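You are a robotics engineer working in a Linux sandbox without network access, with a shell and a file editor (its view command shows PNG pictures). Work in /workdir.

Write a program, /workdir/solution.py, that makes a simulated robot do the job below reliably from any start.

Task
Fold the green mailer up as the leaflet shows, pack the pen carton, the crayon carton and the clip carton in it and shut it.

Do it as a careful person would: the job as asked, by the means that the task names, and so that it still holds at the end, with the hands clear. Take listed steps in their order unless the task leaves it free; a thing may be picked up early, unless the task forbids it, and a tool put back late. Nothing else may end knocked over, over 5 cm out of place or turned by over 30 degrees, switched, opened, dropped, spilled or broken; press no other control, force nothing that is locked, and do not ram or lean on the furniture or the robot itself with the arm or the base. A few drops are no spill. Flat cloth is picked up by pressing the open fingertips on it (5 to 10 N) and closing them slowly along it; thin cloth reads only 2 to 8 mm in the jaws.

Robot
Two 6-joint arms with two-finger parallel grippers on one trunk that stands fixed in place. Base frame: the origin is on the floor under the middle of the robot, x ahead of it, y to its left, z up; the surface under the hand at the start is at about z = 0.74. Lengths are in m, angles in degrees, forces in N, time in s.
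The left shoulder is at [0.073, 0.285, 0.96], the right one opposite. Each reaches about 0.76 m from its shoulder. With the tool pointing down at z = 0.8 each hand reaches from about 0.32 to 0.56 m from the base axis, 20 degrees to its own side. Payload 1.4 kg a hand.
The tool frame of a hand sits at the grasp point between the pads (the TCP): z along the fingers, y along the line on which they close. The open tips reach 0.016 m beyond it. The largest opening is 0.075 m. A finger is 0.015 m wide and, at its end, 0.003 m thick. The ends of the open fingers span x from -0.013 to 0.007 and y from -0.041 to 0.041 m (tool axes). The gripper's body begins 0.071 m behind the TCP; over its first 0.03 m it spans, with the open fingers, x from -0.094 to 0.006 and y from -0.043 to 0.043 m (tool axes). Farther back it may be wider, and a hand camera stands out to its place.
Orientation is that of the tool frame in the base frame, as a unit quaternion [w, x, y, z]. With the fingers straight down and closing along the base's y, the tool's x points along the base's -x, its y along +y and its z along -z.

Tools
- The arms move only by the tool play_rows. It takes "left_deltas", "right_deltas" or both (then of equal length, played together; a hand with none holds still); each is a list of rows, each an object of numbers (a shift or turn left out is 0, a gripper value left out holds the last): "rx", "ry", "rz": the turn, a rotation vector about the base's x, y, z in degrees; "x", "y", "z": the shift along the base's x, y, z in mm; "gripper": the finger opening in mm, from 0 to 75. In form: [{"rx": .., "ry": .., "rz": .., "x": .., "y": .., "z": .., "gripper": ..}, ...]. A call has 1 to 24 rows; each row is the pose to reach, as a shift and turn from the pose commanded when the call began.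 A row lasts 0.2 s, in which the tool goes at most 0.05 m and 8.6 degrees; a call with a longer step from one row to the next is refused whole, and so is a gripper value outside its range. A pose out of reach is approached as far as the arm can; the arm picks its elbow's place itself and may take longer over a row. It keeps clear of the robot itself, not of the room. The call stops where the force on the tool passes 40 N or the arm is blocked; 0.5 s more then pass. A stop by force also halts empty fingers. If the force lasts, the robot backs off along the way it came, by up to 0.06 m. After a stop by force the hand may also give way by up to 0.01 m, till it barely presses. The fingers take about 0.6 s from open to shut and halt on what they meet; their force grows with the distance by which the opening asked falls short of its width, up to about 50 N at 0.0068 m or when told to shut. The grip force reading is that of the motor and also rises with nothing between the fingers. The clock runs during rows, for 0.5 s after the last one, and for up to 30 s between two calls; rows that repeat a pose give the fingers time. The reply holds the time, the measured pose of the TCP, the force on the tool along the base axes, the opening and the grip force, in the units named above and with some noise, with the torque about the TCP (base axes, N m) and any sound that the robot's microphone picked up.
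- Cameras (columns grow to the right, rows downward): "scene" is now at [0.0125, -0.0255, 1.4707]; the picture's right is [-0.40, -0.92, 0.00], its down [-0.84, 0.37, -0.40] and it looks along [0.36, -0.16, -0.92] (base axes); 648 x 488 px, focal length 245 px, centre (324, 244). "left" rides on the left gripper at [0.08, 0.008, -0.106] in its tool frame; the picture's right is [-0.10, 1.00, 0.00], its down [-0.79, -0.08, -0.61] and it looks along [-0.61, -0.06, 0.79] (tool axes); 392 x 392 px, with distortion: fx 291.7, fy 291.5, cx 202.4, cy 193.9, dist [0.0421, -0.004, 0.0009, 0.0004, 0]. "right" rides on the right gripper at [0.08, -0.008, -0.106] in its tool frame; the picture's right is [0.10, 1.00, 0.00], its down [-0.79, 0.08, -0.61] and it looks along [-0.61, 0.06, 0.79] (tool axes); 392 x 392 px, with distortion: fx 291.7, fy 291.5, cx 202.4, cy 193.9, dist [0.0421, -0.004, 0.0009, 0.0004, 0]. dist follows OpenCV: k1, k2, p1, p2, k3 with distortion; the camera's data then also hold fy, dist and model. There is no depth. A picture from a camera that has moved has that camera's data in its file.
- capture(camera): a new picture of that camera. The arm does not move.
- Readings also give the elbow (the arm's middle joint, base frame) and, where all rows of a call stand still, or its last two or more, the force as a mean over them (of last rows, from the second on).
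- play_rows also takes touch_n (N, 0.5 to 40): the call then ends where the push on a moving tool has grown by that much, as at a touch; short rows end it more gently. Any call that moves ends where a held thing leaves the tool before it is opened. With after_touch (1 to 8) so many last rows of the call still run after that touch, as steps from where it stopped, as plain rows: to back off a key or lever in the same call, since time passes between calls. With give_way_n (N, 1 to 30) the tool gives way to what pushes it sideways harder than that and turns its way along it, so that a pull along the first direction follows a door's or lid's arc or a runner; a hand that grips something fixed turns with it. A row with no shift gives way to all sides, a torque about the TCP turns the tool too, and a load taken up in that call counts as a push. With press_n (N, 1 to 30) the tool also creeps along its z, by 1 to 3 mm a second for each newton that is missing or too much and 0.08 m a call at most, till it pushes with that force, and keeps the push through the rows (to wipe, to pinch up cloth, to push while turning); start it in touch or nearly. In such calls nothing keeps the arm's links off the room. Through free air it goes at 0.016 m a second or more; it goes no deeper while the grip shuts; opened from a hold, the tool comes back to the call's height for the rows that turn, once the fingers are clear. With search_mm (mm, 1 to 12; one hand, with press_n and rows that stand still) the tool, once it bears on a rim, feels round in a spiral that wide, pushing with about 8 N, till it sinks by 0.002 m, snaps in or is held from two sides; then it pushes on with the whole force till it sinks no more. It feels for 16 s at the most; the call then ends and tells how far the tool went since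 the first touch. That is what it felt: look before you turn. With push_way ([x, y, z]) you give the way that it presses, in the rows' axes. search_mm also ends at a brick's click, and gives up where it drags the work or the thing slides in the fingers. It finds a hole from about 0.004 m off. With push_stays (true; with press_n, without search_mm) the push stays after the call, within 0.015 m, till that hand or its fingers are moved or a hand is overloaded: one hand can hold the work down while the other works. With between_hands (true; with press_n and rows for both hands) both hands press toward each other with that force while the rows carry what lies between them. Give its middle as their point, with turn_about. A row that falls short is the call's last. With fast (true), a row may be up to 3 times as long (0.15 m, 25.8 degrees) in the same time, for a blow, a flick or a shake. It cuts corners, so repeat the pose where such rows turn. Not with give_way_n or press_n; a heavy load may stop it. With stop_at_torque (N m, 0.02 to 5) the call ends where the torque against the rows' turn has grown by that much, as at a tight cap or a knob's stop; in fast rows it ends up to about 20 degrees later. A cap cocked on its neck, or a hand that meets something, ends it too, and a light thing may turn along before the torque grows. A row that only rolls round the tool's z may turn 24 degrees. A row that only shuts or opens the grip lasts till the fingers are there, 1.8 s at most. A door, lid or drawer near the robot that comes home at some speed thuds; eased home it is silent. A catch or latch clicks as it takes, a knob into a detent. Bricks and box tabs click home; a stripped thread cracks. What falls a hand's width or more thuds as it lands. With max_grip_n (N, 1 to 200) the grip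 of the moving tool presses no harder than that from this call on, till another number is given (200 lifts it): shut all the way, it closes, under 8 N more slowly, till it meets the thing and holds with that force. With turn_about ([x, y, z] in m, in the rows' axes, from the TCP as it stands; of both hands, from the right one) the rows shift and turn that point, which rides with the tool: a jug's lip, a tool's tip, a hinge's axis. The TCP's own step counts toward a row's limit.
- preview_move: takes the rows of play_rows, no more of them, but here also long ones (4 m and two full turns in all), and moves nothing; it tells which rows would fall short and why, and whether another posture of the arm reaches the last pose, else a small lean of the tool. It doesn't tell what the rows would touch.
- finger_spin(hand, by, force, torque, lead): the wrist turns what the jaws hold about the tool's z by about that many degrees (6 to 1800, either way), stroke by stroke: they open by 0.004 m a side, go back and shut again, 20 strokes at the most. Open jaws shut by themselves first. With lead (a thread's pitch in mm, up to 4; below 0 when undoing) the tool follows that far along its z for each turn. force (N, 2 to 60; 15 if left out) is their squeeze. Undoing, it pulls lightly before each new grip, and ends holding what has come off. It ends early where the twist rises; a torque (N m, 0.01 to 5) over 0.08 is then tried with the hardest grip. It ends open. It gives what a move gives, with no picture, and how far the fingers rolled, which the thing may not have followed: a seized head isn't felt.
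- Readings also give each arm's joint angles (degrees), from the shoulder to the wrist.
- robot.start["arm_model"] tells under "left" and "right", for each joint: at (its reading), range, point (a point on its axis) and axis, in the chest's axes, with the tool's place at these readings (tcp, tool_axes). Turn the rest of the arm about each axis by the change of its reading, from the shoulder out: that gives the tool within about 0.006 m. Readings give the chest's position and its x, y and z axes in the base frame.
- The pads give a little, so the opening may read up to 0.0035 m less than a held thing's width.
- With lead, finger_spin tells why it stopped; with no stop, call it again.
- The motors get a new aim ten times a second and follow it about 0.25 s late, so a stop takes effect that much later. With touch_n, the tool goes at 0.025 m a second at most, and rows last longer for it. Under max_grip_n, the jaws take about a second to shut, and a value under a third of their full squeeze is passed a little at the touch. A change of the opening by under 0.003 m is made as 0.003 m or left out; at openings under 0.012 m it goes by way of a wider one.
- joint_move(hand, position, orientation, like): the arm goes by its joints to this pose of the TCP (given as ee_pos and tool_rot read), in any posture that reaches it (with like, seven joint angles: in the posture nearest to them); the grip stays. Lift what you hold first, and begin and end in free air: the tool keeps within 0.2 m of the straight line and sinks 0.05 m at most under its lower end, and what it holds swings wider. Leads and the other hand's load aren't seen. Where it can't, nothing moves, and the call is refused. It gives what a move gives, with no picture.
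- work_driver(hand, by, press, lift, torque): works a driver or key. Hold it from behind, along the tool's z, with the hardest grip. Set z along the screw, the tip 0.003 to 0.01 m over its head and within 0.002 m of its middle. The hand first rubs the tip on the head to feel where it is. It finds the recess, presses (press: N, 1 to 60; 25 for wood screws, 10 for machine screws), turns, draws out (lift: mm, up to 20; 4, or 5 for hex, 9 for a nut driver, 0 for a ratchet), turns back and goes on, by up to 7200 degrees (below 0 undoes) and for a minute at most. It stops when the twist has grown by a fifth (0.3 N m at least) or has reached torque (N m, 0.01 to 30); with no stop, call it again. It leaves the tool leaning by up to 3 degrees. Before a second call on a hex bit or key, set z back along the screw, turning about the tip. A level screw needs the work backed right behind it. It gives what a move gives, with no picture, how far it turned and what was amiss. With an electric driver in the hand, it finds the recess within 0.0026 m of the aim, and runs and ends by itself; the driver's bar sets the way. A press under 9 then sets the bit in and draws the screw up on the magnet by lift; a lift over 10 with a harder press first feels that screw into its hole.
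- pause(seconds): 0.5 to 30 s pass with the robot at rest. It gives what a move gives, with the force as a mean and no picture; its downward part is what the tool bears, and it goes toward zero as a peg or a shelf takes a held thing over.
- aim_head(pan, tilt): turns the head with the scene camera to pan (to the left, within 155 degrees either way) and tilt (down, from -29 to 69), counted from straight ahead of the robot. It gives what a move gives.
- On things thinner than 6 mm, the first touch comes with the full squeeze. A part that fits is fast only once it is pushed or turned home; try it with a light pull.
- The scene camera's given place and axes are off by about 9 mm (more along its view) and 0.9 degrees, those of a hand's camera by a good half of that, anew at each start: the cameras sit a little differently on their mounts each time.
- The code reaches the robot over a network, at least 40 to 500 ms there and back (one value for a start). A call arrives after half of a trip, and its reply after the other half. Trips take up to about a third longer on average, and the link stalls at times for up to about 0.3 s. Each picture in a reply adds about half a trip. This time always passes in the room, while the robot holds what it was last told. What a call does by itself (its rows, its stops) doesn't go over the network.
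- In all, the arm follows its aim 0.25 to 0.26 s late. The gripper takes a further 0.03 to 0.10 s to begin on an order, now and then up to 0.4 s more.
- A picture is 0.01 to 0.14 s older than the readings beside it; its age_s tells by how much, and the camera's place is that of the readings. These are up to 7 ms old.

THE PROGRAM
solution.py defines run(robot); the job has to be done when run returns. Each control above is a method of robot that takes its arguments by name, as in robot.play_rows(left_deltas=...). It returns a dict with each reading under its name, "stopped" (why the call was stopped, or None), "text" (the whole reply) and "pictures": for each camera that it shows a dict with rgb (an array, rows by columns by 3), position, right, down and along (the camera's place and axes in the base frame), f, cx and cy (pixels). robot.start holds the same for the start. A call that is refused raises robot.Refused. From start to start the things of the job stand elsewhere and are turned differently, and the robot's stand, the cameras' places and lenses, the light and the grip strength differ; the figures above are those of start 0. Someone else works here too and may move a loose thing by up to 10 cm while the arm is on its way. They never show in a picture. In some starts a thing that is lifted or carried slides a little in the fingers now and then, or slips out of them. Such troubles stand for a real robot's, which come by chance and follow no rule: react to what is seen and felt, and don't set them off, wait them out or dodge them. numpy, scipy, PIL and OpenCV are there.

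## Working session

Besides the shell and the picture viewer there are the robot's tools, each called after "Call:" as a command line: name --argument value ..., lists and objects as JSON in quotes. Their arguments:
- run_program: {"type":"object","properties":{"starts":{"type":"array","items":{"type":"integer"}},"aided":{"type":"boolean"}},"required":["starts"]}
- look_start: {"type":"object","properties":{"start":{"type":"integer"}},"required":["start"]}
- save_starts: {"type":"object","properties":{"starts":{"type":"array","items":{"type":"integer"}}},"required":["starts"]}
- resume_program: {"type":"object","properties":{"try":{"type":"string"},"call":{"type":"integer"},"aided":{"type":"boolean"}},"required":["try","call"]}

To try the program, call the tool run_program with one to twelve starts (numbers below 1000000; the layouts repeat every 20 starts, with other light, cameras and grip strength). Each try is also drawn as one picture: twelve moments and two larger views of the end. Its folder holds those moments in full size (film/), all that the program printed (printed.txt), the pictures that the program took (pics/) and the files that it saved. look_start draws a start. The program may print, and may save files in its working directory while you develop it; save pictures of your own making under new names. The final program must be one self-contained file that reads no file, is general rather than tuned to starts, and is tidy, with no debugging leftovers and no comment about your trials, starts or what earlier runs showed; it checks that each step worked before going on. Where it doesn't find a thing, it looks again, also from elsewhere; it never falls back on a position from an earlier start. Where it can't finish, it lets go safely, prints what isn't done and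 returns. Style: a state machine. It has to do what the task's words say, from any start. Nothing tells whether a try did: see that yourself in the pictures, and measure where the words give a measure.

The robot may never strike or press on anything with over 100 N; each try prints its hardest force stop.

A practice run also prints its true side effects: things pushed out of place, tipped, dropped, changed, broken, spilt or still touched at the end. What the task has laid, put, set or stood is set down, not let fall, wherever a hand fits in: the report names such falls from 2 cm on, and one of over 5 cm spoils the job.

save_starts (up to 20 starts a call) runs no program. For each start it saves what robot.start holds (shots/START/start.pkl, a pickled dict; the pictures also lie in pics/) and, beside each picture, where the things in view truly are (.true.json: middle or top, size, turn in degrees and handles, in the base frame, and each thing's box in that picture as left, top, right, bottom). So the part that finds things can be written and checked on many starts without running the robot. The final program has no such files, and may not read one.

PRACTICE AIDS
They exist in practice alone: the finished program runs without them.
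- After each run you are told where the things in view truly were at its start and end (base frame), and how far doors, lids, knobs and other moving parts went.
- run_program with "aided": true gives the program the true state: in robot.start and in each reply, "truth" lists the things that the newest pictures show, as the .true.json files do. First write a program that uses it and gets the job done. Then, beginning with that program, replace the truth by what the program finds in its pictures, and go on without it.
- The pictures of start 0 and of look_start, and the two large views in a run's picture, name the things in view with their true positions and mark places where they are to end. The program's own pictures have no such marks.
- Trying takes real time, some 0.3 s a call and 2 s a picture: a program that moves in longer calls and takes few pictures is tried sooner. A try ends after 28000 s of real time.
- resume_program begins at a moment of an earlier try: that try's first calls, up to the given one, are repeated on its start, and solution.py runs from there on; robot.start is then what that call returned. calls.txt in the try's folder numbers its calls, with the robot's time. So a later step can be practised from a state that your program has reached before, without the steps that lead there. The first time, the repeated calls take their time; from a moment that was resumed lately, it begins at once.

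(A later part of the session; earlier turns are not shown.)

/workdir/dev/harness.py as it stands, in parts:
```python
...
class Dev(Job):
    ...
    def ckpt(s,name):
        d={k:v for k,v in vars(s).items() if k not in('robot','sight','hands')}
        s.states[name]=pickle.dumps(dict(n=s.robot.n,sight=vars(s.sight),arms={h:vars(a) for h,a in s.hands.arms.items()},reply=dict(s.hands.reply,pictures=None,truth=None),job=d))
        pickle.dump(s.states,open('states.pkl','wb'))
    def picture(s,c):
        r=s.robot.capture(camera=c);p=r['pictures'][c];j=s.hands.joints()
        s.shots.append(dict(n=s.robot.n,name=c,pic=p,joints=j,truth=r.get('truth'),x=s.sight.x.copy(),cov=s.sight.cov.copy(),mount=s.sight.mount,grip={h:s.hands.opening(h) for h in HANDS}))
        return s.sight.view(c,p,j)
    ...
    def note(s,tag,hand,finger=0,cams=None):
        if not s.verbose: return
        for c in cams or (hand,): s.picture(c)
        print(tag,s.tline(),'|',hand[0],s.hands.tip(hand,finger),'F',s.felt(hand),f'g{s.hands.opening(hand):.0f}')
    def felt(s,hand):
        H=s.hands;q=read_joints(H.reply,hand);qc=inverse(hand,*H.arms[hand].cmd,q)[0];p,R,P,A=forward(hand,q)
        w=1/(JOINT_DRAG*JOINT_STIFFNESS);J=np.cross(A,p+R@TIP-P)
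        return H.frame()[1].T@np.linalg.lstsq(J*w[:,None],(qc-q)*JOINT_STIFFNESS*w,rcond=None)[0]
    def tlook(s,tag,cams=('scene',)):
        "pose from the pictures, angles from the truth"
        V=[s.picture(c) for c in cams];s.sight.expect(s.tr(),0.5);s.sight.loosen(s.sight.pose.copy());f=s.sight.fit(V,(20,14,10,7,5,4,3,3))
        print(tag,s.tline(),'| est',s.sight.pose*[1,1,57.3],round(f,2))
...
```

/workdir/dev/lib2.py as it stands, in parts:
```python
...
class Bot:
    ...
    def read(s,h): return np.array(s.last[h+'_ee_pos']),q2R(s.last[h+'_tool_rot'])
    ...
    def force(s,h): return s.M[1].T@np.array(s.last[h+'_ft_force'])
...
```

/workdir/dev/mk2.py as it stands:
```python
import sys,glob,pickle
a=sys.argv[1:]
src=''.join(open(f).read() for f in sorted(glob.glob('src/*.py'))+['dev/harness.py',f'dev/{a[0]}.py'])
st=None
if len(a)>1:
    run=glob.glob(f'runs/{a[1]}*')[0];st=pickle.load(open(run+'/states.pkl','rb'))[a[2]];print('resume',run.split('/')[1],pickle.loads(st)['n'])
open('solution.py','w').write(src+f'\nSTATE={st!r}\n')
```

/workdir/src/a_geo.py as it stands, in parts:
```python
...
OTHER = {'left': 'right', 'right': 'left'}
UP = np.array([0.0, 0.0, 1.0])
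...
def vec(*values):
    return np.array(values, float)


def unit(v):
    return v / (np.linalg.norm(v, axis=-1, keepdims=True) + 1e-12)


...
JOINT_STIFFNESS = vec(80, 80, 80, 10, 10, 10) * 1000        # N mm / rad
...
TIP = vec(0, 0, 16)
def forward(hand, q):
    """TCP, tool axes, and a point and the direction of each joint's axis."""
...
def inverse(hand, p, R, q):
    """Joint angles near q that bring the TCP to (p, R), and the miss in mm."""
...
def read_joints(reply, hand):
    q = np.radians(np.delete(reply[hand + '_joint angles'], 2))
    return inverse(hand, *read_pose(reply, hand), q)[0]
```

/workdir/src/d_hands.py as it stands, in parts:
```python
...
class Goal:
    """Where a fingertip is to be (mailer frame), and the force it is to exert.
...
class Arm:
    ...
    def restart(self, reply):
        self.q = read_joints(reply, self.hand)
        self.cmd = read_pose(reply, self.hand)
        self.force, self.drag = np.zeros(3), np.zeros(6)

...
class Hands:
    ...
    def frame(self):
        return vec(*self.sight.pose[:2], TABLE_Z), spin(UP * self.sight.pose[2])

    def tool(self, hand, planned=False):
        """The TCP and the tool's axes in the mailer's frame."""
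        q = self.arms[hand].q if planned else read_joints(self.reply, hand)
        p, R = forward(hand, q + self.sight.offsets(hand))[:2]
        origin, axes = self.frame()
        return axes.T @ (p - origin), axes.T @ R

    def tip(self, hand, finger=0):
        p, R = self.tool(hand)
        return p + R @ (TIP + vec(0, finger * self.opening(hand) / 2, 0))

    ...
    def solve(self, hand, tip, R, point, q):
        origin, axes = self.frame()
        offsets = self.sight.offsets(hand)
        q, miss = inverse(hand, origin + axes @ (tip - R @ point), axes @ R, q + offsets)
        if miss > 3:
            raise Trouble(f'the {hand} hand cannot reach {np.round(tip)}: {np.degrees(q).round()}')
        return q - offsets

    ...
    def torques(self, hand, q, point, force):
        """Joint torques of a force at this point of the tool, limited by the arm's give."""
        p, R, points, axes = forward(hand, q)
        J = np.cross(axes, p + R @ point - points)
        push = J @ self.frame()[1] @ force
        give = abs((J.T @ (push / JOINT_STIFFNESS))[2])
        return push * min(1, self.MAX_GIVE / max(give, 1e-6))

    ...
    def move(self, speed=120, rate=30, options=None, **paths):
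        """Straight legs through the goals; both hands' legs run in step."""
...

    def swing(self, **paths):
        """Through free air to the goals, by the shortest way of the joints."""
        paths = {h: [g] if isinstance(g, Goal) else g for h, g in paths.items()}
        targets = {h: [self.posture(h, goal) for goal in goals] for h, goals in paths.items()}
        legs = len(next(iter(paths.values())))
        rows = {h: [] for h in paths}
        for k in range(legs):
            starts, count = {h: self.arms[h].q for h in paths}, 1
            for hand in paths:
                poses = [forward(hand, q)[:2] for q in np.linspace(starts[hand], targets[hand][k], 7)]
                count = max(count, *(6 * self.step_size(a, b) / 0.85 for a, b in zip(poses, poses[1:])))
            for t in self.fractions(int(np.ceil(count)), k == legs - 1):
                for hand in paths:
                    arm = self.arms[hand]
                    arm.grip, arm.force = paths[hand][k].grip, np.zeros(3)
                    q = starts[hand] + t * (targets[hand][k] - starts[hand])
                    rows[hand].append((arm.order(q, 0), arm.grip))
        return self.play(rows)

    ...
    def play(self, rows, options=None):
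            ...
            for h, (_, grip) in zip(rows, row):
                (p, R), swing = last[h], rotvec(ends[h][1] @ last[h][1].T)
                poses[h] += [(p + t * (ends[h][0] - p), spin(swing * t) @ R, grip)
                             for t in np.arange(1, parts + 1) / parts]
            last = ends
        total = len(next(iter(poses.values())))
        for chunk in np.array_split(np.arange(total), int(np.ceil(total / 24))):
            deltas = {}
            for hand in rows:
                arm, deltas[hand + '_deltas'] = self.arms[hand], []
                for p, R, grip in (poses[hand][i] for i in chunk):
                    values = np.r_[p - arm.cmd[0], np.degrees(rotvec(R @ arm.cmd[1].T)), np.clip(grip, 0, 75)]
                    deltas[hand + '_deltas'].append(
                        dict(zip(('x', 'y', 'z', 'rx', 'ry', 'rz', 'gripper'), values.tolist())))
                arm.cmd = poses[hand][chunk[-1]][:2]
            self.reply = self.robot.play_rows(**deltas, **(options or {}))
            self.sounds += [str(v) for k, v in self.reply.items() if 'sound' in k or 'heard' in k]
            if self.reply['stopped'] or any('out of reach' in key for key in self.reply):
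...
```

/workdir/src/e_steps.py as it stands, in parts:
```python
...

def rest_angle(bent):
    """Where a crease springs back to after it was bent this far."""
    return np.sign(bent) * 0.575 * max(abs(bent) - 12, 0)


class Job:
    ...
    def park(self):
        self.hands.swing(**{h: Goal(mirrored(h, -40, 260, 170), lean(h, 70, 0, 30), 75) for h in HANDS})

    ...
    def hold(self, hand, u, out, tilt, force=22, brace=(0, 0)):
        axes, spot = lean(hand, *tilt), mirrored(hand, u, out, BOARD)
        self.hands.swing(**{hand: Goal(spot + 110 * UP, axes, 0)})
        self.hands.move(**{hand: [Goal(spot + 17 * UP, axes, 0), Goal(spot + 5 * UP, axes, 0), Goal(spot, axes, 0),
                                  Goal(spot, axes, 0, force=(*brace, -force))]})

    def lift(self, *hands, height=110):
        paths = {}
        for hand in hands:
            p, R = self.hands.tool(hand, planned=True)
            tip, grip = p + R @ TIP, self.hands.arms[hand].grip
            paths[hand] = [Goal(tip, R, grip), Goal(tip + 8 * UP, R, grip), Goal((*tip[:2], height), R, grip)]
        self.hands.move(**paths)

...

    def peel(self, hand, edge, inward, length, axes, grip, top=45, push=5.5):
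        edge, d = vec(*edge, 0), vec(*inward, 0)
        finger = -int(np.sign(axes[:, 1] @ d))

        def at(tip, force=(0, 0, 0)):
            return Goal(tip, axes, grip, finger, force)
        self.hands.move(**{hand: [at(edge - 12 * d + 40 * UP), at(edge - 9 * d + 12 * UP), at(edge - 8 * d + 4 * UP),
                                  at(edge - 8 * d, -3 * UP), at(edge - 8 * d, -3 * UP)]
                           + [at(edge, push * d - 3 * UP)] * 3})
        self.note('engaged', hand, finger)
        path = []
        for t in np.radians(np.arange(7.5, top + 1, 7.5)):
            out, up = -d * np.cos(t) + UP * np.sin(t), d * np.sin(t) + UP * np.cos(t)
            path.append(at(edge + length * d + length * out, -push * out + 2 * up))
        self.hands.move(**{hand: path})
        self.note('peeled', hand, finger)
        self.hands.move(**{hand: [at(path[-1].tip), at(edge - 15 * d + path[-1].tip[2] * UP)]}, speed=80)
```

View /workdir/v/a.png

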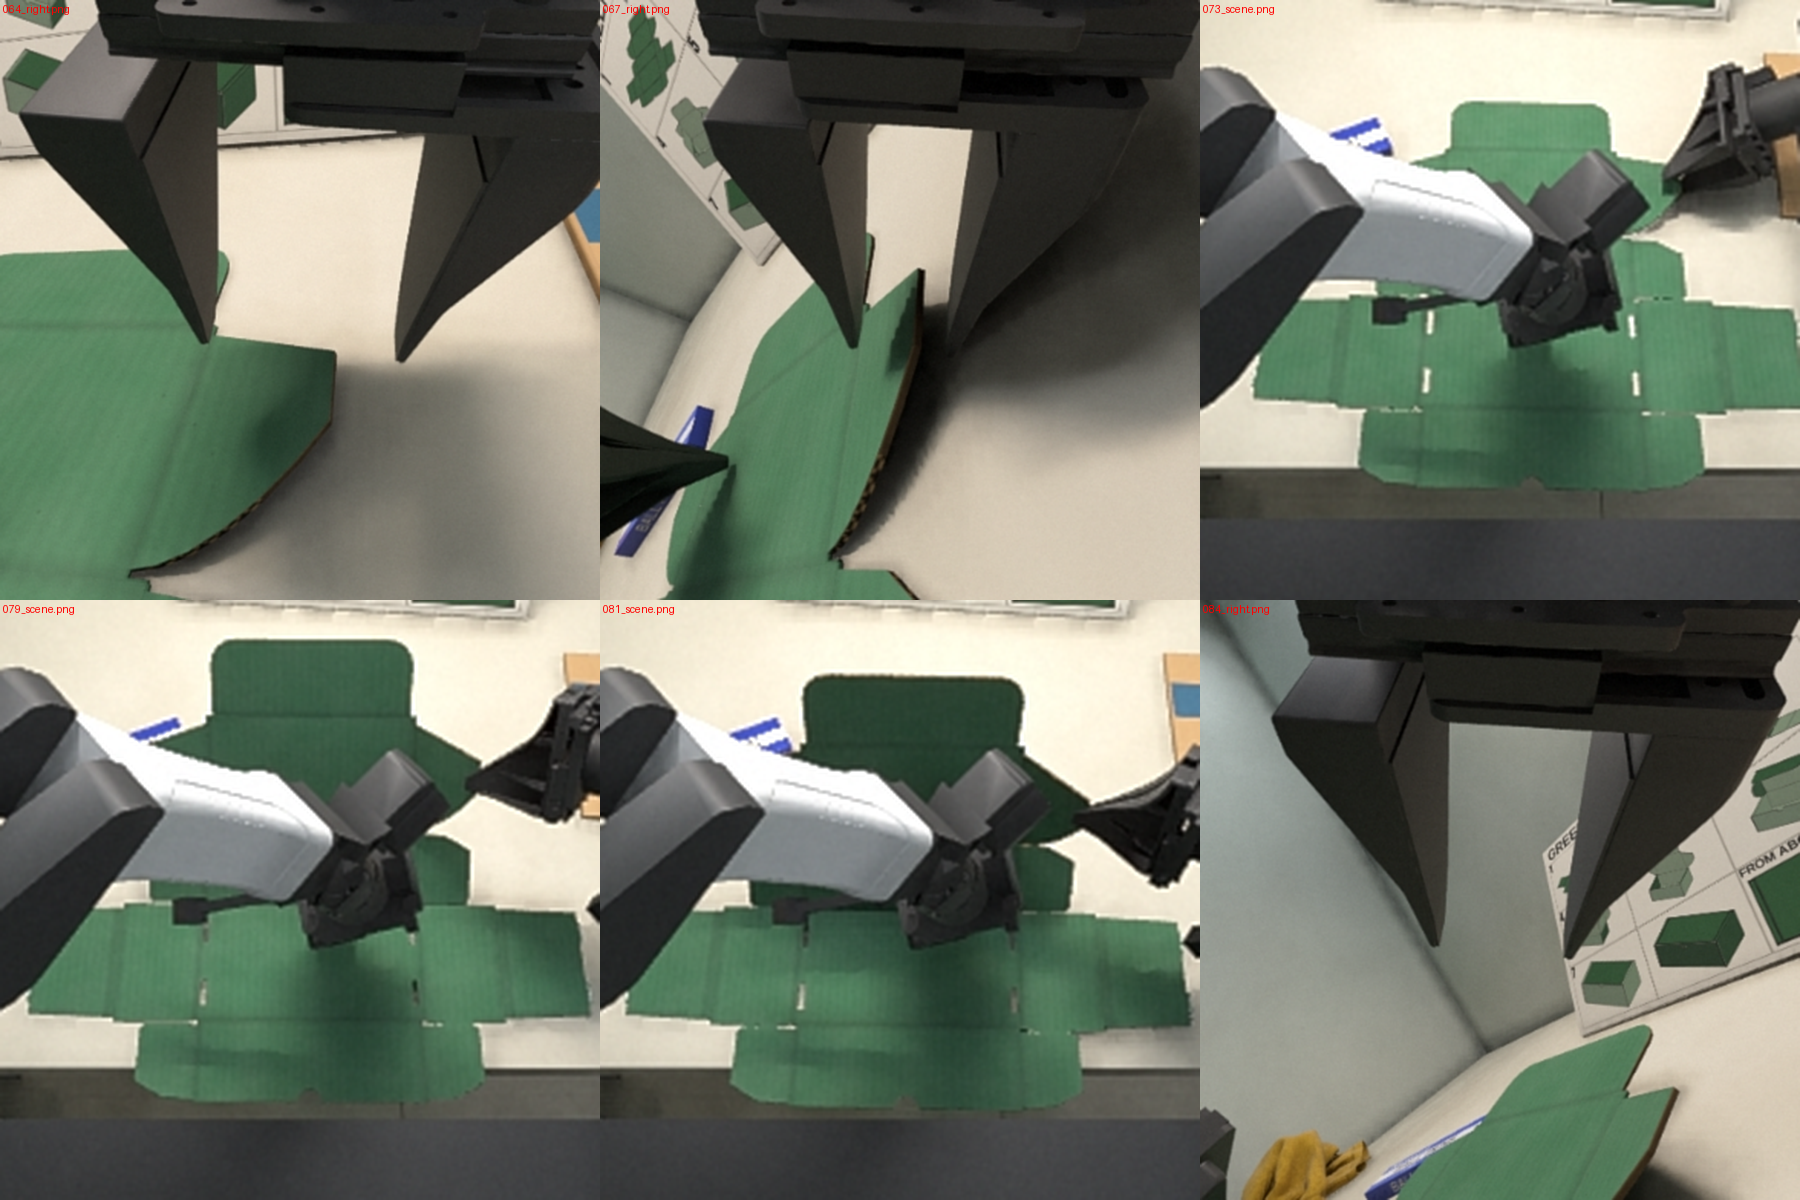

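```bash
cd /workdir && python3 - <<'E'
s=open('src/d_hands.py').read()
s=s.replace("""                for hand in rows:
                    self.arms[hand].restart(self.reply)""","""                for arm in self.arms.values():
                    arm.restart(self.reply)""")
open('src/d_hands.py','w').write(s)
E
cat > dev/x3.py <<'E'
def job(j):
    H=j.hands;h='right'
    def wall(b,s,v):
        B=np.radians(b);return vec(56.5+s*np.cos(B),v,s*np.sin(B)),vec(-np.sin(B),0,np.cos(B))
    def fork(b,t,v=-68,s=105,f=0,g=30):
        p,n=wall(b,s,v);z=unit(vec(*t));y=unit(n-z*(n@z));return Goal(p,np.c_[np.cross(y,z),y,z],g,-1,f*n)
    t0=(.15,.85,-.5);R=fork(0,t0).axes
    H.move(right=[Goal((172,-178,45),R,36,-1),Goal((172,-172,12),R,36,-1),Goal((172,-168,0),R,36,-1,(0,0,-1.5)),Goal((166,-110,0),R,36,-1,(0,1.5,-1.5))],speed=80)
    j.note('in1',h,-1)
    H.move(right=[Goal((160,-70,0),R,30,-1,(0,2,-1.5))],speed=60)
    j.note('in2',h,-1)
    j.lift('left');j.hold('left',-30,-55,(85,5,33))
    j.tlook('held');print(H.tip('left'),j.felt('left'));j.ckpt('under')
    for b,t,f in [(20,(.1,.85,-.5),1),(45,(0,.87,-.5),1.5),(75,(0,.87,-.5),2),(100,(0,.87,-.5),2)]:
        g=fork(b,t,f=f,g=24);H.move(right=[g],speed=80)
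        j.note(f'z{b} {g.tip}',h,-1,('scene',))
    H.move(right=[fork(75,(0,.87,-.5)),fork(40,(0,.87,-.5),g=40),fork(40,(0,.87,-.5),v=-180,s=130,g=40)])
    j.tlook('let go',('scene','right'));j.ckpt('lifted')
    def push(b,t,f,v=-58,s=66):
        p,n=wall(b,s,v)
        return Goal(p-7*n,frame(t,np.cross(UP,t)),0,0,f*n)
    t0=(-.12,.87,-.47)
    a=push(28,t0,0);b=push(28,t0,0);b.tip=a.tip-120*unit(vec(*t0))
    H.swing(right=b);H.move(right=a,speed=80);j.note('behind',h,0,('scene','right'))
    for b,t,f in [(55,t0,1),(90,(-.25,.8,-.55),3),(115,(-.35,.65,-.65),4),(135,(-.35,.6,-.7),5),(160,(-.35,.55,-.75),6)]:
        g=push(b,t,f);H.move(right=g,speed=80);j.note(f'p{b} {g.tip}',h,0,('scene',));print('   left',H.tip('left'))
E
python3 dev/mk2.py x3 021 wing
```

```text
resume 021_start8 49
```

Call:
resume_program --try "021_start8" --call 49 --aided true

```text
start 8: the program ran to its end; ended at 105 s after 19 calls; force stops 2, the hardest at 40 N; side effects: pen mailer is still touched; picture: runs/024_start8/film.png
truly, at the start (base frame, m): green mailer middle [0.373, -0.047, 0.741], turned -86.0 degrees; pen carton middle [0.566, 0.187, 0.748], turned -64.0 degrees; green mailer inside top [0.377, -0.047, 0.743], turned -86.0 degrees; crayon carton middle [0.404, 0.281, 0.748], turned -97.0 degrees; clip carton middle [0.422, -0.38, 0.749], turned -116.0 degrees; green mailer right front ear middle [0.291, -0.179, 0.741], turned to -0.0 degrees (shut 90.0, open 0.0); green mailer front wall middle [0.28, -0.054, 0.741], turned to 0.0 degrees (shut 90.0, open 0.0); green mailer right outer wall middle [0.383, -0.187, 0.741], turned to -0.0 degrees (shut 90.0, open 0.0); green mailer right wall top middle [0.386, -0.226, 0.741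], turned to 0.0 degrees (shut 90.0, open 0.0); green mailer right inner wall middle [0.389, -0.265, 0.741], turned to 0.0 degrees (shut 90.0, open 0.0); green mailer right back ear middle [0.473, -0.165, 0.741], turned to 0.0 degrees (shut 90.0, open 0.0); green mailer back wall middle [0.466, -0.04, 0.741], turned to -0.0 degrees (shut 90.0, open 0.0); green mailer left front ear middle [0.272, 0.071, 0.741], turned to -0.0 degrees (shut 90.0, open 0.0); green mailer left outer wall middle [0.363, 0.093, 0.741], turned to -0.0 degrees (shut 90.0, open 0.0); green mailer right lid wing middle [0.565, -0.152, 0.741], turned to 0.0 degrees (shut 90.0, open 0.0); green mailer left back ear middle [0.455, 0.085, 0.741], turned to 0.0 degrees (shut 90.0, open 0.0)
truly, at the end (base frame, m): green mailer middle [0.333, -0.026, 0.741], turned -82.0 degrees; pen carton middle [0.566, 0.187, 0.748], turned -64.0 degrees; green mailer inside top [0.337, -0.026, 0.743], turned -82.0 degrees; crayon carton middle [0.404, 0.281, 0.748], turned -97.0 degrees; clip carton middle [0.422, -0.38, 0.749], turned -116.0 degrees; green mailer front wall middle [0.241, -0.039, 0.742], turned to 0.8 degrees (shut 90.0, open 0.0); green mailer right outer wall middle [0.352, -0.165, 0.741], turned to 0.0 degrees (shut 90.0, open 0.0); green mailer right front ear middle [0.259, -0.163, 0.742], turned to 0.1 degrees (shut 90.0, open 0.0); green mailer right lid wing middle [0.504, -0.119, 0.821], turned to 32.8 degrees (shut 90.0, open 0.0); green mailer back wall middle [0.42, -0.015, 0.761], turned to 31.6 degrees (shut 90.0, open 0.0); green mailer right back ear middle [0.436, -0.139, 0.76], turned to 0.0 degrees (shut 90.0, open 0.0); green mailer right wall top middle [0.357, -0.205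, 0.742], turned to 0.0 degrees (shut 90.0, open 0.0); green mailer right inner wall middle [0.363, -0.243, 0.742], turned to -0.0 degrees (shut 90.0, open 0.0); green mailer left front ear middle [0.226, 0.085, 0.742], turned to 0.0 degrees (shut 90.0, open 0.0); green mailer left outer wall middle [0.314, 0.112, 0.742], turned to 0.6 degrees (shut 90.0, open 0.0); green mailer lid middle [0.497, -0.004, 0.809], turned to 0.4 degrees (shut 90.0, open 0.0)
truly, parts that move: green mailer right front ear turns from 90 (shut) to 0 (open) degrees: -0 at the start, -0 to 0.1 on the way, 0.1 at the end; green mailer front wall turns from 90 (shut) to 0 (open) degrees: 0 at the start, 0 to 0.8 on the way, 0.8 at the end; green mailer right outer wall turns from 90 (shut) to 0 (open) degrees: -0 at the start, -0 to -0 on the way, 0 at the end; green mailer right wall top turns from 90 (shut) to 0 (open) degrees: 0 at the start, 0 to 0 on the way, 0 at the end; green mailer right inner wall turns from 90 (shut) to 0 (open) degrees: 0 at the start, 0 to 0 on the way, -0 at the end; green mailer right back ear turns from 90 (shut) to 0 (open) degrees: 0 at the start, 0 to 0 on the way, 0 at the end; green mailer back wall turns from 90 (shut) to 0 (open) degrees: -0 at the start, -0 to 77.4 on the way, 31.6 at the end; green mailer left front ear turns from 90 (shut) to 0 (open) degrees: -0 at the start, -0 to -0 on the way, 0 at the end
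  !! 50 {'stopped in row 14 (right hand)': 'the force on the tool passed its limit at 40 N (the readings are from after the stop); the commanded pose is now the measured one'}
in1 rlw=14 @346,-33,-1 | r [ 169.3 -171.7    3.4] F [0. 0. 0.] g36
  !! 52 {'stopped in row 5 (right hand)': 'the force on the tool passed its limit at 40 N (the readings are from after the stop); the commanded pose is now the measured one'}
in2 rlw=14 @346,-33,-1 | r [ 169.9 -142.1    3.3] F [0. 0. 0.] g33
held rlw=14 @346,-33,-1 | est [338.5 -24.8   1. ] 0.8
[-33.3 -56.4   5.5] [ 0.7 -2.3 -9.1]
z20 [155.2 -68.   35.9] bw=8 lid=3 rlw=38 @337,-28,6 | r [159.3 -78.6  27.6] F [-1.   3.2 -0.2] g23
z45 [130.7 -68.   74.2] bw=27 lid=5 rlw=49 @336,-28,6 tilt1 | r [139.  -81.2  63.9] F [-2.9  3.   1.9] g24
z75 [ 83.7 -68.  101.4] bw=57 lid=4 rlw=62 @334,-27,8 | r [ 95.2 -80.8  94.7] F [-3.3  3.7  0.1] g24
z100 [ 38.3 -68.  103.4] bw=77 rlw=58 @333,-26,8 | r [ 62.6 -86.6 101.6] F [-3.8  7.5 -3.9] g24
let go bw=32 rlw=33 @333,-26,8 | est [325.9 -18.7   9.6] 0.77
TROUBLE the right hand cannot reach [ 133. -163.   81.]: [  0.  80.  28.  88.  32. -31.]
```

```bash
cd /workdir && cat > dev/x4.py <<'E'
def job(j):
    H=j.hands;h='right'
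    def rep(tag,h,f=0):
        q=read_joints(H.reply,h);qc=inverse(h,*H.arms[h].cmd,q)[0];p,R,P,A=forward(h,q)
        J=np.hstack([np.cross(A,p-P),A]);w=np.linalg.solve(J,(qc-q)*JOINT_STIFFNESS)
        print(tag,'tip',H.tip(h,f),'read',vec(*H.reply[h+'_ft_force']),vec(*H.reply[h+'_torque'])*100,'pd',-w[:3],-w[3:]/10,'q',np.degrees(q).round())
    z=unit(vec(.15,.85,-.5));y=unit(UP-z*z[2]);R=np.c_[np.cross(y,z),y,z]
    H.move(right=[Goal((172,-178,45),R,36,-1),Goal((172,-172,14),R,36,-1)],speed=80);rep('a',h,-1)
    for zz in (9,5,2,0,-3):
        H.move(right=[Goal((172,-172,zz),R,36,-1)]);rep(zz,h,-1)
    j.picture('right')
    for v in (-160,-145,-130,-110,-90):
        H.move(right=[Goal((170,v,0),R,36,-1)],speed=40);rep(v,h,-1)
    j.picture('right')
    h='left'
    j.lift('left');j.hold('left',-30,-55,(85,5,33));rep('hold',h)
    q=H.arms[h].q;p,R,P,A=forward(h,q);J=np.cross(A,p+R@TIP-P);way=J.T@(J@-UP/JOINT_STIFFNESS);print('way',way)
    H.reply=j.robot.play_rows(left_deltas=[{}]*12,press_n=20,push_way=unit(way).tolist(),push_stays=True);rep('press',h)
    H.reply=j.robot.pause(seconds=1);rep('pause',h)
    j.tlook('held')
E
python3 dev/mk2.py x4 021 wing
```

```text
resume 021_start8 49
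```

Call:
resume_program --try "021_start8" --call 49 --aided true

```text
start 8: the program ran to its end; ended at 107 s after 19 calls; force stops 0; side effects: pen mailer is still touched; pen mailer right dust is still touched; picture: runs/025_start8/film.png
truly, at the start (base frame, m): green mailer middle [0.373, -0.047, 0.741], turned -86.0 degrees; pen carton middle [0.566, 0.187, 0.748], turned -64.0 degrees; green mailer inside top [0.377, -0.047, 0.743], turned -86.0 degrees; crayon carton middle [0.404, 0.281, 0.748], turned -97.0 degrees; clip carton middle [0.422, -0.38, 0.749], turned -116.0 degrees; green mailer right front ear middle [0.291, -0.179, 0.741], turned to -0.0 degrees (shut 90.0, open 0.0); green mailer front wall middle [0.28, -0.054, 0.741], turned to 0.0 degrees (shut 90.0, open 0.0); green mailer right outer wall middle [0.383, -0.187, 0.741], turned to -0.0 degrees (shut 90.0, open 0.0); green mailer right wall top middle [0.386, -0.226, 0.741], turned to 0.0 degrees (shut 90.0, open 0.0); green mailer right inner wall middle [0.389, -0.265, 0.741], turned to 0.0 degrees (shut 90.0, open 0.0); green mailer right back ear middle [0.473, -0.165, 0.741], turned to 0.0 degrees (shut 90.0, open 0.0); green mailer back wall middle [0.466, -0.04, 0.741], turned to -0.0 degrees (shut 90.0, open 0.0); green mailer left front ear middle [0.272, 0.071, 0.741], turned to -0.0 degrees (shut 90.0, open 0.0); green mailer left outer wall middle [0.363, 0.093, 0.741], turned to -0.0 degrees (shut 90.0, open 0.0); green mailer right lid wing middle [0.565, -0.152, 0.741], turned to 0.0 degrees (shut 90.0, open 0.0); green mailer left back ear middle [0.455, 0.085, 0.741], turned to 0.0 degrees (shut 90.0, open 0.0)
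truly, at the end (base frame, m): green mailer middle [0.341, -0.025, 0.741], turned -90.0 degrees; pen carton middle [0.566, 0.187, 0.748], turned -64.0 degrees; clip carton middle [0.422, -0.38, 0.749], turned -116.0 degrees; green mailer right lid wing middle [0.524, -0.142, 0.756], turned to 22.6 degrees (shut 90.0, open 0.0); green mailer front wall middle [0.248, -0.025, 0.742], turned to 0.7 degrees (shut 90.0, open 0.0); green mailer right back ear middle [0.432, -0.15, 0.743], turned to 0.0 degrees (shut 90.0, open 0.0); green mailer right outer wall middle [0.341, -0.165, 0.741], turned to 0.0 degrees (shut 90.0, open 0.0); green mailer right front ear middle [0.249, -0.15, 0.742], turned to 0.0 degrees (shut 90.0, open 0.0); green mailer lid middle [0.525, -0.025, 0.745], turned to -0.0 degrees (shut 90.0, open 0.0); green mailer back wall middle [0.434, -0.025, 0.743], turned to 1.7 degrees (shut 90.0, open 0.0); green mailer right wall top middle [0.341, -0.205, 0.742], turned to 0.0 degrees (shut 90.0, open 0.0); green mailer tuck flap middle [0.613, -0.025, 0.748], turned to 0.0 degrees (shut 90.0, open 0.0); green mailer right inner wall middle [0.341, -0.244, 0.742], turned to -0.0 degrees (shut 90.0, open 0.0); green mailer left front ear middle [0.25, 0.101, 0.742], turned to 0.9 degrees (shut 90.0, open 0.0); green mailer left outer wall middle [0.341, 0.115, 0.742], turned to 0.4 degrees (shut 90.0, open 0.0); green mailer left lid wing middle [0.525, 0.094, 0.745], turned to 0.2 degrees (shut 90.0, open 0.0)
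truly, parts that move: green mailer right front ear turns from 90 (shut) to 0 (open) degrees: -0 at the start, -0 to -0 on the way, 0 at the end; green mailer front wall turns from 90 (shut) to 0 (open) degrees: 0 at the start, 0 to 0.7 on the way, 0.7 at the end; green mailer right outer wall turns from 90 (shut) to 0 (open) degrees: -0 at the start, -0 to -0 on the way, 0 at the end; green mailer right wall top turns from 90 (shut) to 0 (open) degrees: 0 at the start, 0 to 0 on the way, 0 at the end; green mailer right inner wall turns from 90 (shut) to 0 (open) degrees: 0 at the start, 0 to 0 on the way, -0 at the end; green mailer right back ear turns from 90 (shut) to 0 (open) degrees: 0 at the start, 0 to 0 on the way, 0 at the end; green mailer back wall turns from 90 (shut) to 0 (open) degrees: -0 at the start, -0 to 1.7 on the way, 1.7 at the end; green mailer left front ear turns from 90 (shut) to 0 (open) degrees: -0 at the start, -0 to 0.9 on the way, 0.9 at the end
a tip [ 168.9 -172.7   13.1] read [-1.1 -0.2  0.6] [-2.  3.  4.] pd [-4.3 -0.   2.9] [-53.4 -55.8 -72.2] q [-8. 65. 72. 39. 29.  5.]
9 tip [ 171.  -171.4    5.5] read [ 1.7 -1.9 -0.5] [-7.  3.  0.] pd [-2.6  1.1  1.1] [-33.3 -45.9 -87.2] q [-8. 66. 72. 38. 29.  6.]
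5 tip [ 170.9 -171.5    2.9] read [-3.8  0.2  2.1] [-11.  -3.  -1.] pd [-5.6  2.1  1.9] [ -51.   -91.3 -166.1] q [-8. 67. 72. 37. 29.  6.]
2 tip [ 171.1 -171.5    2.8] read [-2.7  0.1  2.8] [-8. -4.  1.] pd [-3.9  0.8  2.6] [-51.5 -49.5 -88.2] q [-8. 67. 71. 38. 29.  6.]
0 tip [ 172.2 -171.2    2.9] read [ 0.8 -0.4  0.3] [1. 1. 2.] pd [-9.2  3.5  3.9] [ -86.3 -142.3 -259.9] q [-8. 67. 72. 37. 28.  6.]
-3 tip [ 172.9 -171.4    3. ] read [-4.  -0.9  2.4] [-8.  3.  2.] pd [-12.4   4.7   5.5] [-120.4 -189.5 -345.9] q [-8. 67. 71. 37. 28.  6.]
-160 tip [ 172.8 -164.2    3.4] read [ 2.5 -0.9 -1.2] [ 4.  1. -1.] pd [ 9.5 -7.1 -2.2] [ 86.1 159.9 297. ] q [-7. 66. 74. 33. 28.  8.]
-145 tip [ 173.7 -151.8    3.4] read [ 2.1 -1.5  0.1] [ 6. -2. -2.] pd [10.6 -8.1 -2.2] [ 85.3 179.6 326.7] q [-6. 65. 76. 29. 29. 12.]
-130 tip [ 172.9 -132.5    3.5] read [ 3.6 -0.4 -0.4] [ 1. -3. -1.] pd [11.7 -6.2 -2.3] [ 58.5 192.9 349.8] q [-3. 64. 78. 25. 29. 15.]
-110 tip [ 174.7 -115.     3.5] read [ 2.  -2.  -1.3] [ 3. -3.  4.] pd [12.7 -6.5 -2.6] [ 51.5 202.  355.3] q [-1. 63. 79. 20. 30. 20.]
-90 tip [176.7 -99.4   3.8] read [ 2.2 -3.1  0.9] [-1.  1.  1.] pd [13.4 -7.8 -2.5] [ 40.2 210.5 370. ] q [ 1. 63. 81. 16. 31. 24.]
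hold tip [-32.4 -57.    5.3] read [0.5 0.6 9.6] [11.  3.  3.] pd [-2.1  1.6  9.6] [  1.5 -29.4  19.6] q [ 55.  37. 112.  -5.  74. -24.]
way [-2.6  4.5 -4.9]
  !! 66 {'left_still pressing with': 20}
press tip [-34.4 -55.9   3.4] read [-3.1  5.  22.7] [15. 10.  7.] pd [-42.1  55.5   7.1] [-1391.7  -853.8   382.5] q [ 54.  36. 120. -18.  72. -23.]
  !! 67 {'left_still pressing with': 20}
pause tip [-36.2 -56.5   2.3] read [-4.1  7.4 27.8] [24. 17.  4.] pd [-50.7  66.7   5.6] [-1695.3 -1005.    483.1] q [ 54.  36. 123. -22.  71. -23.]
held bw=2 rlw=23 @341,-25,0 | est [333.8 -16.6   1.8] 0.75
```

```bash
cd /workdir && python3 - <<'E'
s=open('src/d_hands.py').read()
s=s.replace('''    def swing(self''','''    def braced(self, hand, goals, share=0.75, **how):
        """Move one hand while the other, pressing on the work, pushes back against it."""
        other = OTHER[hand]
        p, R = self.tool(other, planned=True)
        arm = self.arms[other]
        holds = [Goal(p + R @ TIP, R, arm.grip, force=(*-share * g.force[:2], arm.force[2])) for g in goals]
        return self.move(**{hand: goals, other: holds}, **how)

    def swing(self''')
s=s.replace('''        push = J @ self.frame()[1] @ force
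        give = abs((J.T @ (push / JOINT_STIFFNESS))[2])
        return push * min(1, self.MAX_GIVE / max(give, 1e-6))''','''        force = self.frame()[1] @ force
        sinking = (J.T @ (J / JOINT_STIFFNESS[:, None]))[2]
        excess = max(0, -sinking @ force - self.MAX_GIVE)
        return J @ (force + UP * excess / sinking[2])''')
open('src/d_hands.py','w').write(s)
E
cat > dev/x3.py <<'E'
def job(j):
    H=j.hands;h='right'
    def wall(b,s,v):
        B=np.radians(b);return vec(56.5+s*np.cos(B),v,s*np.sin(B)),vec(-np.sin(B),0,np.cos(B))
    def fork(b,t,v=-101,s=115,f=0,g=20):
        p,n=wall(b,s,v);z=unit(vec(*t));y=unit(n-z*(n@z));return Goal(p+3*n,np.c_[np.cross(y,z),y,z],g,-1,f*n)
    t0=(.15,.82,-.55);R=fork(0,t0).axes
    H.move(right=[Goal((178,-182,45),R,36,-1),Goal((178,-176,12),R,36,-1)],speed=80)
    H.move(right=[Goal((178,-168,4),R,36,-1)],speed=25)
    H.braced(h,[Goal((176,-135,4),R,36,-1,(0,.5,0)),Goal((172,-103,6),R,20,-1,(0,1,1))],speed=50)
    j.note('in',h,-1)
    j.lift('left');j.hold('left',-30,-65,(85,5,25))
    j.tlook('held');print(H.tip('left'),H.reply['left_ft_force']);j.ckpt('under')
    for b,t,f in [(20,(.1,.85,-.5),2.3),(45,(0,.87,-.5),2.7),(75,(0,.87,-.5),3),(105,(0,.87,-.5),3.3)]:
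        g=fork(b,t,f=f);H.braced(h,[g],speed=80)
        j.note(f'z{b} {g.tip}',h,-1,('scene',))
    H.braced(h,[fork(75,(0,.87,-.5),f=1),fork(45,(0,.87,-.5),g=40),fork(45,(0,.87,-.5),v=-180,s=130,g=40)])
    j.tlook('let go',('scene','right'));j.ckpt('lifted')
    def push(b,t,f,v=-62,s=66):
        p,n=wall(b,s,v)
        return Goal(p-7*n,frame(t,np.cross(UP,t)),0,0,f*n)
    t0=(0,.88,-.47)
    a=push(28,t0,0);b=push(28,t0,0);b.tip=a.tip-120*unit(vec(*t0))
    H.swing(right=b);H.move(right=a,speed=80);j.note('behind',h,0,('scene','right'))
    for b,t,f in [(60,(-.1,.87,-.47),2),(90,(-.25,.8,-.55),4),(115,(-.35,.65,-.65),5.5),(135,(-.35,.6,-.7),8),(160,(-.35,.55,-.75),10)]:
        g=push(b,t,f);H.braced(h,[g],speed=80);j.note(f'p{b} {g.tip}',h,0,('scene',));print('   left',H.tip('left'))
E
python3 dev/mk2.py x3 021 wing
```

```text
resume 021_start8 49
```

Call:
resume_program --try "021_start8" --call 49 --aided true

```text
start 8: the program ran to its end; ended at 124 s after 33 calls; force stops 0; side effects: pen mailer is still touched; pen mailer back is still touched; pen mailer lid is still touched; picture: runs/026_start8/film.png
truly, at the start (base frame, m): green mailer middle [0.373, -0.047, 0.741], turned -86.0 degrees; pen carton middle [0.566, 0.187, 0.748], turned -64.0 degrees; green mailer inside top [0.377, -0.047, 0.743], turned -86.0 degrees; crayon carton middle [0.404, 0.281, 0.748], turned -97.0 degrees; clip carton middle [0.422, -0.38, 0.749], turned -116.0 degrees; green mailer right front ear middle [0.291, -0.179, 0.741], turned to -0.0 degrees (shut 90.0, open 0.0); green mailer front wall middle [0.28, -0.054, 0.741], turned to 0.0 degrees (shut 90.0, open 0.0); green mailer right outer wall middle [0.383, -0.187, 0.741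], turned to -0.0 degrees (shut 90.0, open 0.0); green mailer right wall top middle [0.386, -0.226, 0.741], turned to 0.0 degrees (shut 90.0, open 0.0); green mailer right inner wall middle [0.389, -0.265, 0.741], turned to 0.0 degrees (shut 90.0, open 0.0); green mailer right back ear middle [0.473, -0.165, 0.741], turned to 0.0 degrees (shut 90.0, open 0.0); green mailer back wall middle [0.466, -0.04, 0.741], turned to -0.0 degrees (shut 90.0, open 0.0); green mailer left front ear middle [0.272, 0.071, 0.741], turned to -0.0 degrees (shut 90.0, open 0.0); green mailer left outer wall middle [0.363, 0.093, 0.741], turned to -0.0 degrees (shut 90.0, open 0.0); green mailer right lid wing middle [0.565, -0.152, 0.741], turned to 0.0 degrees (shut 90.0, open 0.0); green mailer left back ear middle [0.455, 0.085, 0.741], turned to 0.0 degrees (shut 90.0, open 0.0)
truly, at the end (base frame, m): green mailer middle [0.325, -0.023, 0.741], turned -79.0 degrees; pen carton middle [0.566, 0.187, 0.748], turned -64.0 degrees; green mailer inside top [0.329, -0.022, 0.743], turned -79.0 degrees; crayon carton middle [0.404, 0.281, 0.748], turned -97.0 degrees; clip carton middle [0.422, -0.38, 0.749], turned -116.0 degrees; green mailer right back ear middle [0.386, -0.139, 0.772], turned to 1.4 degrees (shut 90.0, open 0.0); green mailer right outer wall middle [0.351, -0.16, 0.741], turned to 0.0 degrees (shut 90.0, open 0.0); green mailer back wall middle [0.362, -0.016, 0.773], turned to 120.2 degrees (shut 90.0, open 0.0); green mailer front wall middle [0.234, -0.04, 0.742], turned to 1.1 degrees (shut 90.0, open 0.0); green mailer right front ear middle [0.258, -0.162, 0.742], turned to 0.0 degrees (shut 90.0, open 0.0); green mailer right lid wing middle [0.36, -0.134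, 0.86], turned to 30.6 degrees (shut 90.0, open 0.0); green mailer right wall top middle [0.358, -0.199, 0.742], turned to -0.0 degrees (shut 90.0, open 0.0); green mailer lid middle [0.352, -0.018, 0.859], turned to -38.4 degrees (shut 90.0, open 0.0); green mailer right inner wall middle [0.365, -0.238, 0.742], turned to -0.0 degrees (shut 90.0, open 0.0); green mailer left back ear middle [0.34, 0.108, 0.772], turned to 0.4 degrees (shut 90.0, open 0.0); green mailer left front ear middle [0.212, 0.084, 0.743], turned to 0.9 degrees (shut 90.0, open 0.0)
truly, parts that move: green mailer right front ear turns from 90 (shut) to 0 (open) degrees: -0 at the start, -0 to -0 on the way, 0 at the end; green mailer front wall turns from 90 (shut) to 0 (open) degrees: 0 at the start, 0 to 3.3 on the way, 1.1 at the end; green mailer right outer wall turns from 90 (shut) to 0 (open) degrees: -0 at the start, -0 to 0.3 on the way, 0 at the end; green mailer right wall top turns from 90 (shut) to 0 (open) degrees: 0 at the start, 0 to 0 on the way, -0 at the end; green mailer right inner wall turns from 90 (shut) to 0 (open) degrees: 0 at the start, 0 to 0 on the way, -0 at the end; green mailer right back ear turns from 90 (shut) to 0 (open) degrees: 0 at the start, -1.3 to 4.8 on the way, 1.4 at the end; green mailer back wall turns from 90 (shut) to 0 (open) degrees: -0 at the start, -0 to 120.9 on the way, 120.2 at the end; green mailer left front ear turns from 90 (shut) to 0 (open) degrees: -0 at the start, -0 to 0.9 on the way, 0.9 at the end
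in rlw=27 @345,-33,-1 | r [ 171.1 -103.9    5.1] F [ 0.4  2.3 -0.3] g20
held bw=2 rlw=23 @344,-30,0 | est [336.6 -22.2   1.6] 0.72
[-32.  -68.6   4.1] [0.5, -1.0, 9.6]
z20 [ 163.5 -101.    42.2] bw=12 lid=5 rlw=31 @344,-30,0 tilt1 | r [ 159.4 -103.6   37.4] F [0.1 1.4 2.3] g20
z45 [ 135.7 -101.    83.4] bw=30 fw=3 lid=8 rlw=36 @343,-30,0 tilt3 | r [ 134.5 -106.9   78.4] F [-1.8  2.3  1.3] g20
z75 [  83.4 -101.   111.9] bw=68 lid=6 rlw=32 @343,-29,0 | r [  81.6 -107.1  104.8] F [-1.9  3.2 -0.5] g20
z105 [  23.8 -101.   110.3] bw=97 lid=-3 rlw=22 tf=-4 @342,-29,0 | r [  36.2 -109.2  105.7] F [-4.9  2.3 -0.3] g18
let go bw=43 rlw=17 @342,-29,1 | est [334.8 -20.7   2.4] 0.82
behind bw=32 rlw=27 @334,-24,6 | r [126.6 -69.7  29. ] F [-0.9  4.2 -2.4] g0
p60 [ 95.6 -62.   53.7] bw=50 lid=-18 rbe=4 rlw=29 @328,-23,9 | r [108.2 -65.9  49.1] F [-6.2  0.6  0.8] g0
   left [-33.2 -63.5   3.8]
p90 [ 63.5 -62.   66. ] bw=74 lid=-54 rbe=5 rlw=48 @326,-23,10 | r [ 79.2 -68.9  63.9] F [-7.9  3.  -1.9] g0
   left [-32.5 -62.2   3.4]
p115 [ 35.  -62.   62.8] bw=118 lid=-34 rlw=31 @325,-23,11 | r [ 27.4 -62.1  64.2] F [-2.8 -0.7 -0.7] g0
   left [-32.6 -61.5   3. ]
p135 [ 14.8 -62.   51.6] bw=121 lid=-41 rlw=31 @325,-23,11 | r [ 30.4 -59.9  45.4] F [-8.  -0.2 -5.5] g0
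   left [-32.6 -61.4   3. ]
p160 [ -3.1 -62.   29.2] bw=120 lid=-38 rlw=31 @325,-23,11 | r [ 47.4 -57.3  15.9] F [-8.5 -1.  -5.3] g0
   left [-33.2 -62.    3.4]
```

```bash
cd /workdir && python3 dev/show.py 026 7,9,10,11,12,13,14,15 450
```

```text
runs/026_start8 8
```

View /workdir/v/a.png

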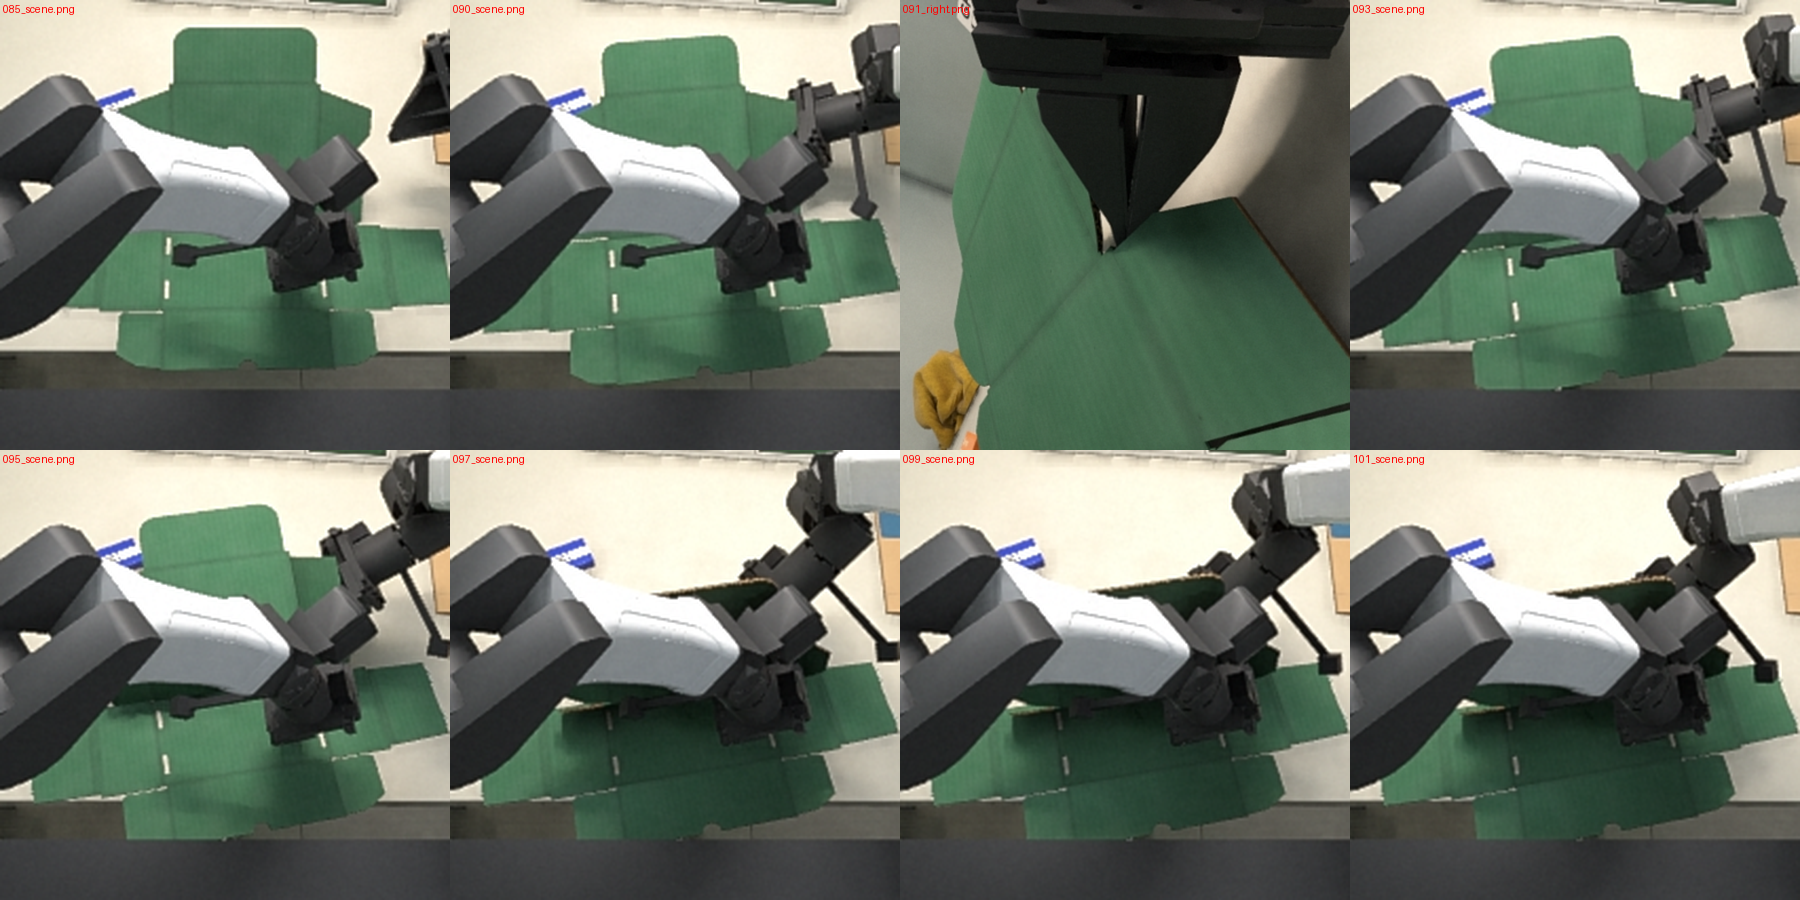

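```bash
cd /workdir && python3 - <<'E'
s=open('src/e_steps.py').read()
s=s.replace('''    def peel(self''','''    def sweep(self, hand, goal_at, start, end, step=18, most=6.0):
        """Push a flap from angle to angle, following it and pushing harder where it stalls.

        goal_at(angle, extra) is the finger's goal with `extra` newtons more than usual.
        """
        angles = np.arange(start - 30, end + 20, 1.0)
        tips = np.array([goal_at(a, 0).tip for a in angles])
        angle, extra = start, 0.0
        for _ in range(int((end - start) / step) + 7):
            aimed = min(angle + step, end + 2)
            goal = goal_at(aimed, extra)
            if not self.hands.braced(hand, [goal], speed=80):
                break
            angle = angles[np.linalg.norm(tips - self.hands.tip(hand, goal.finger), axis=1).argmin()]
            self.note(f'  a{angle:.0f}/{aimed:.0f}+{extra:.1f}', hand, goal.finger, ('scene',))
            if angle > end - 3:
                break
            extra = np.clip(extra + 0.15 * (aimed - angle - 2), -2, most)
        return angle

    def peel(self''')
s=s.replace('''def rest_angle''','''def pointing(way, camera_side):
    """Tool axes with the fingers along `way` and the camera toward `camera_side`."""
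    z = unit(vec(*way))
    x = unit(vec(*camera_side) - z * (z @ camera_side))
    return np.c_[x, np.cross(z, x), z]


def blend(x, *knots):
    """Linear interpolation between knots (x, value, ...)."""
    knots = np.array(knots, float)
    return vec(*(np.interp(x, knots[:, 0], column) for column in knots.T[1:]))


def rest_angle''')
open('src/e_steps.py','w').write(s)
E
cat > dev/x3.py <<'E'
def wall(b,s,v):
    B=np.radians(b);return vec(56.5+s*np.cos(B),v,s*np.sin(B)),vec(-np.sin(B),0,np.cos(B))
def job(j):
    H=j.hands;h='right'
    def fork(b,f=None,v=-101,s=115,g=20):
        t=blend(b,(0,.15,.82,-.55),(45,0,.87,-.5))
        p,n=wall(b,s,v);return Goal(p+3*n,pointing(t,np.cross(n,t)),g,-1,n*(0 if f is None else 2+b/100+f))
    j.lift('left');j.hold('left',-33,-65,(85,22,22))
    j.tlook('held');print(H.tip('left'),H.reply['left_ft_force'])
    H.braced(h,[fork(b,0) for b in (20,45,70,90,110)],speed=80);j.note('up',h,-1,('scene',))
    H.braced(h,[fork(80,-2),fork(50,g=40),fork(50,v=-190,s=130,g=40)])
    j.tlook('let go',('scene','right'));j.ckpt('lifted')
    b0=j.sight.angles['back wall']
    def push(b,f=None,v=-62,s=68):
        t=blend(b,(45,-.25,.9,-.36),(90,-.3,.8,-.52),(130,-.35,.65,-.67))
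        p,n=wall(b,s,v)
        return Goal(p-7*n,pointing(t,np.cross(UP,t)),0,0,n*(0 if f is None else f+blend(b,(b0,0),(105,4),(160,8))))
    a=push(b0-12);b=push(b0-12);b.tip=a.tip+vec(5,-115,15)
    c=push(b0-12);c.tip=b.tip+vec(-10,-20,40)
    H.swing(right=c);H.move(right=[b,a],speed=80);j.note('behind',h,0,('scene','right'))
    j.sweep(h,push,b0,162)
    print('   left',H.tip('left'));j.ckpt('down')
    H.braced(h,[push(140,-4),push(110,-3),push(80),push(65),push(65,v=-170,s=90)])
    j.lift('left');j.park();j.tlook('done');j.ckpt('back')
E
python3 dev/mk2.py x3 026 under
```

```text
resume 026_start8 57
```

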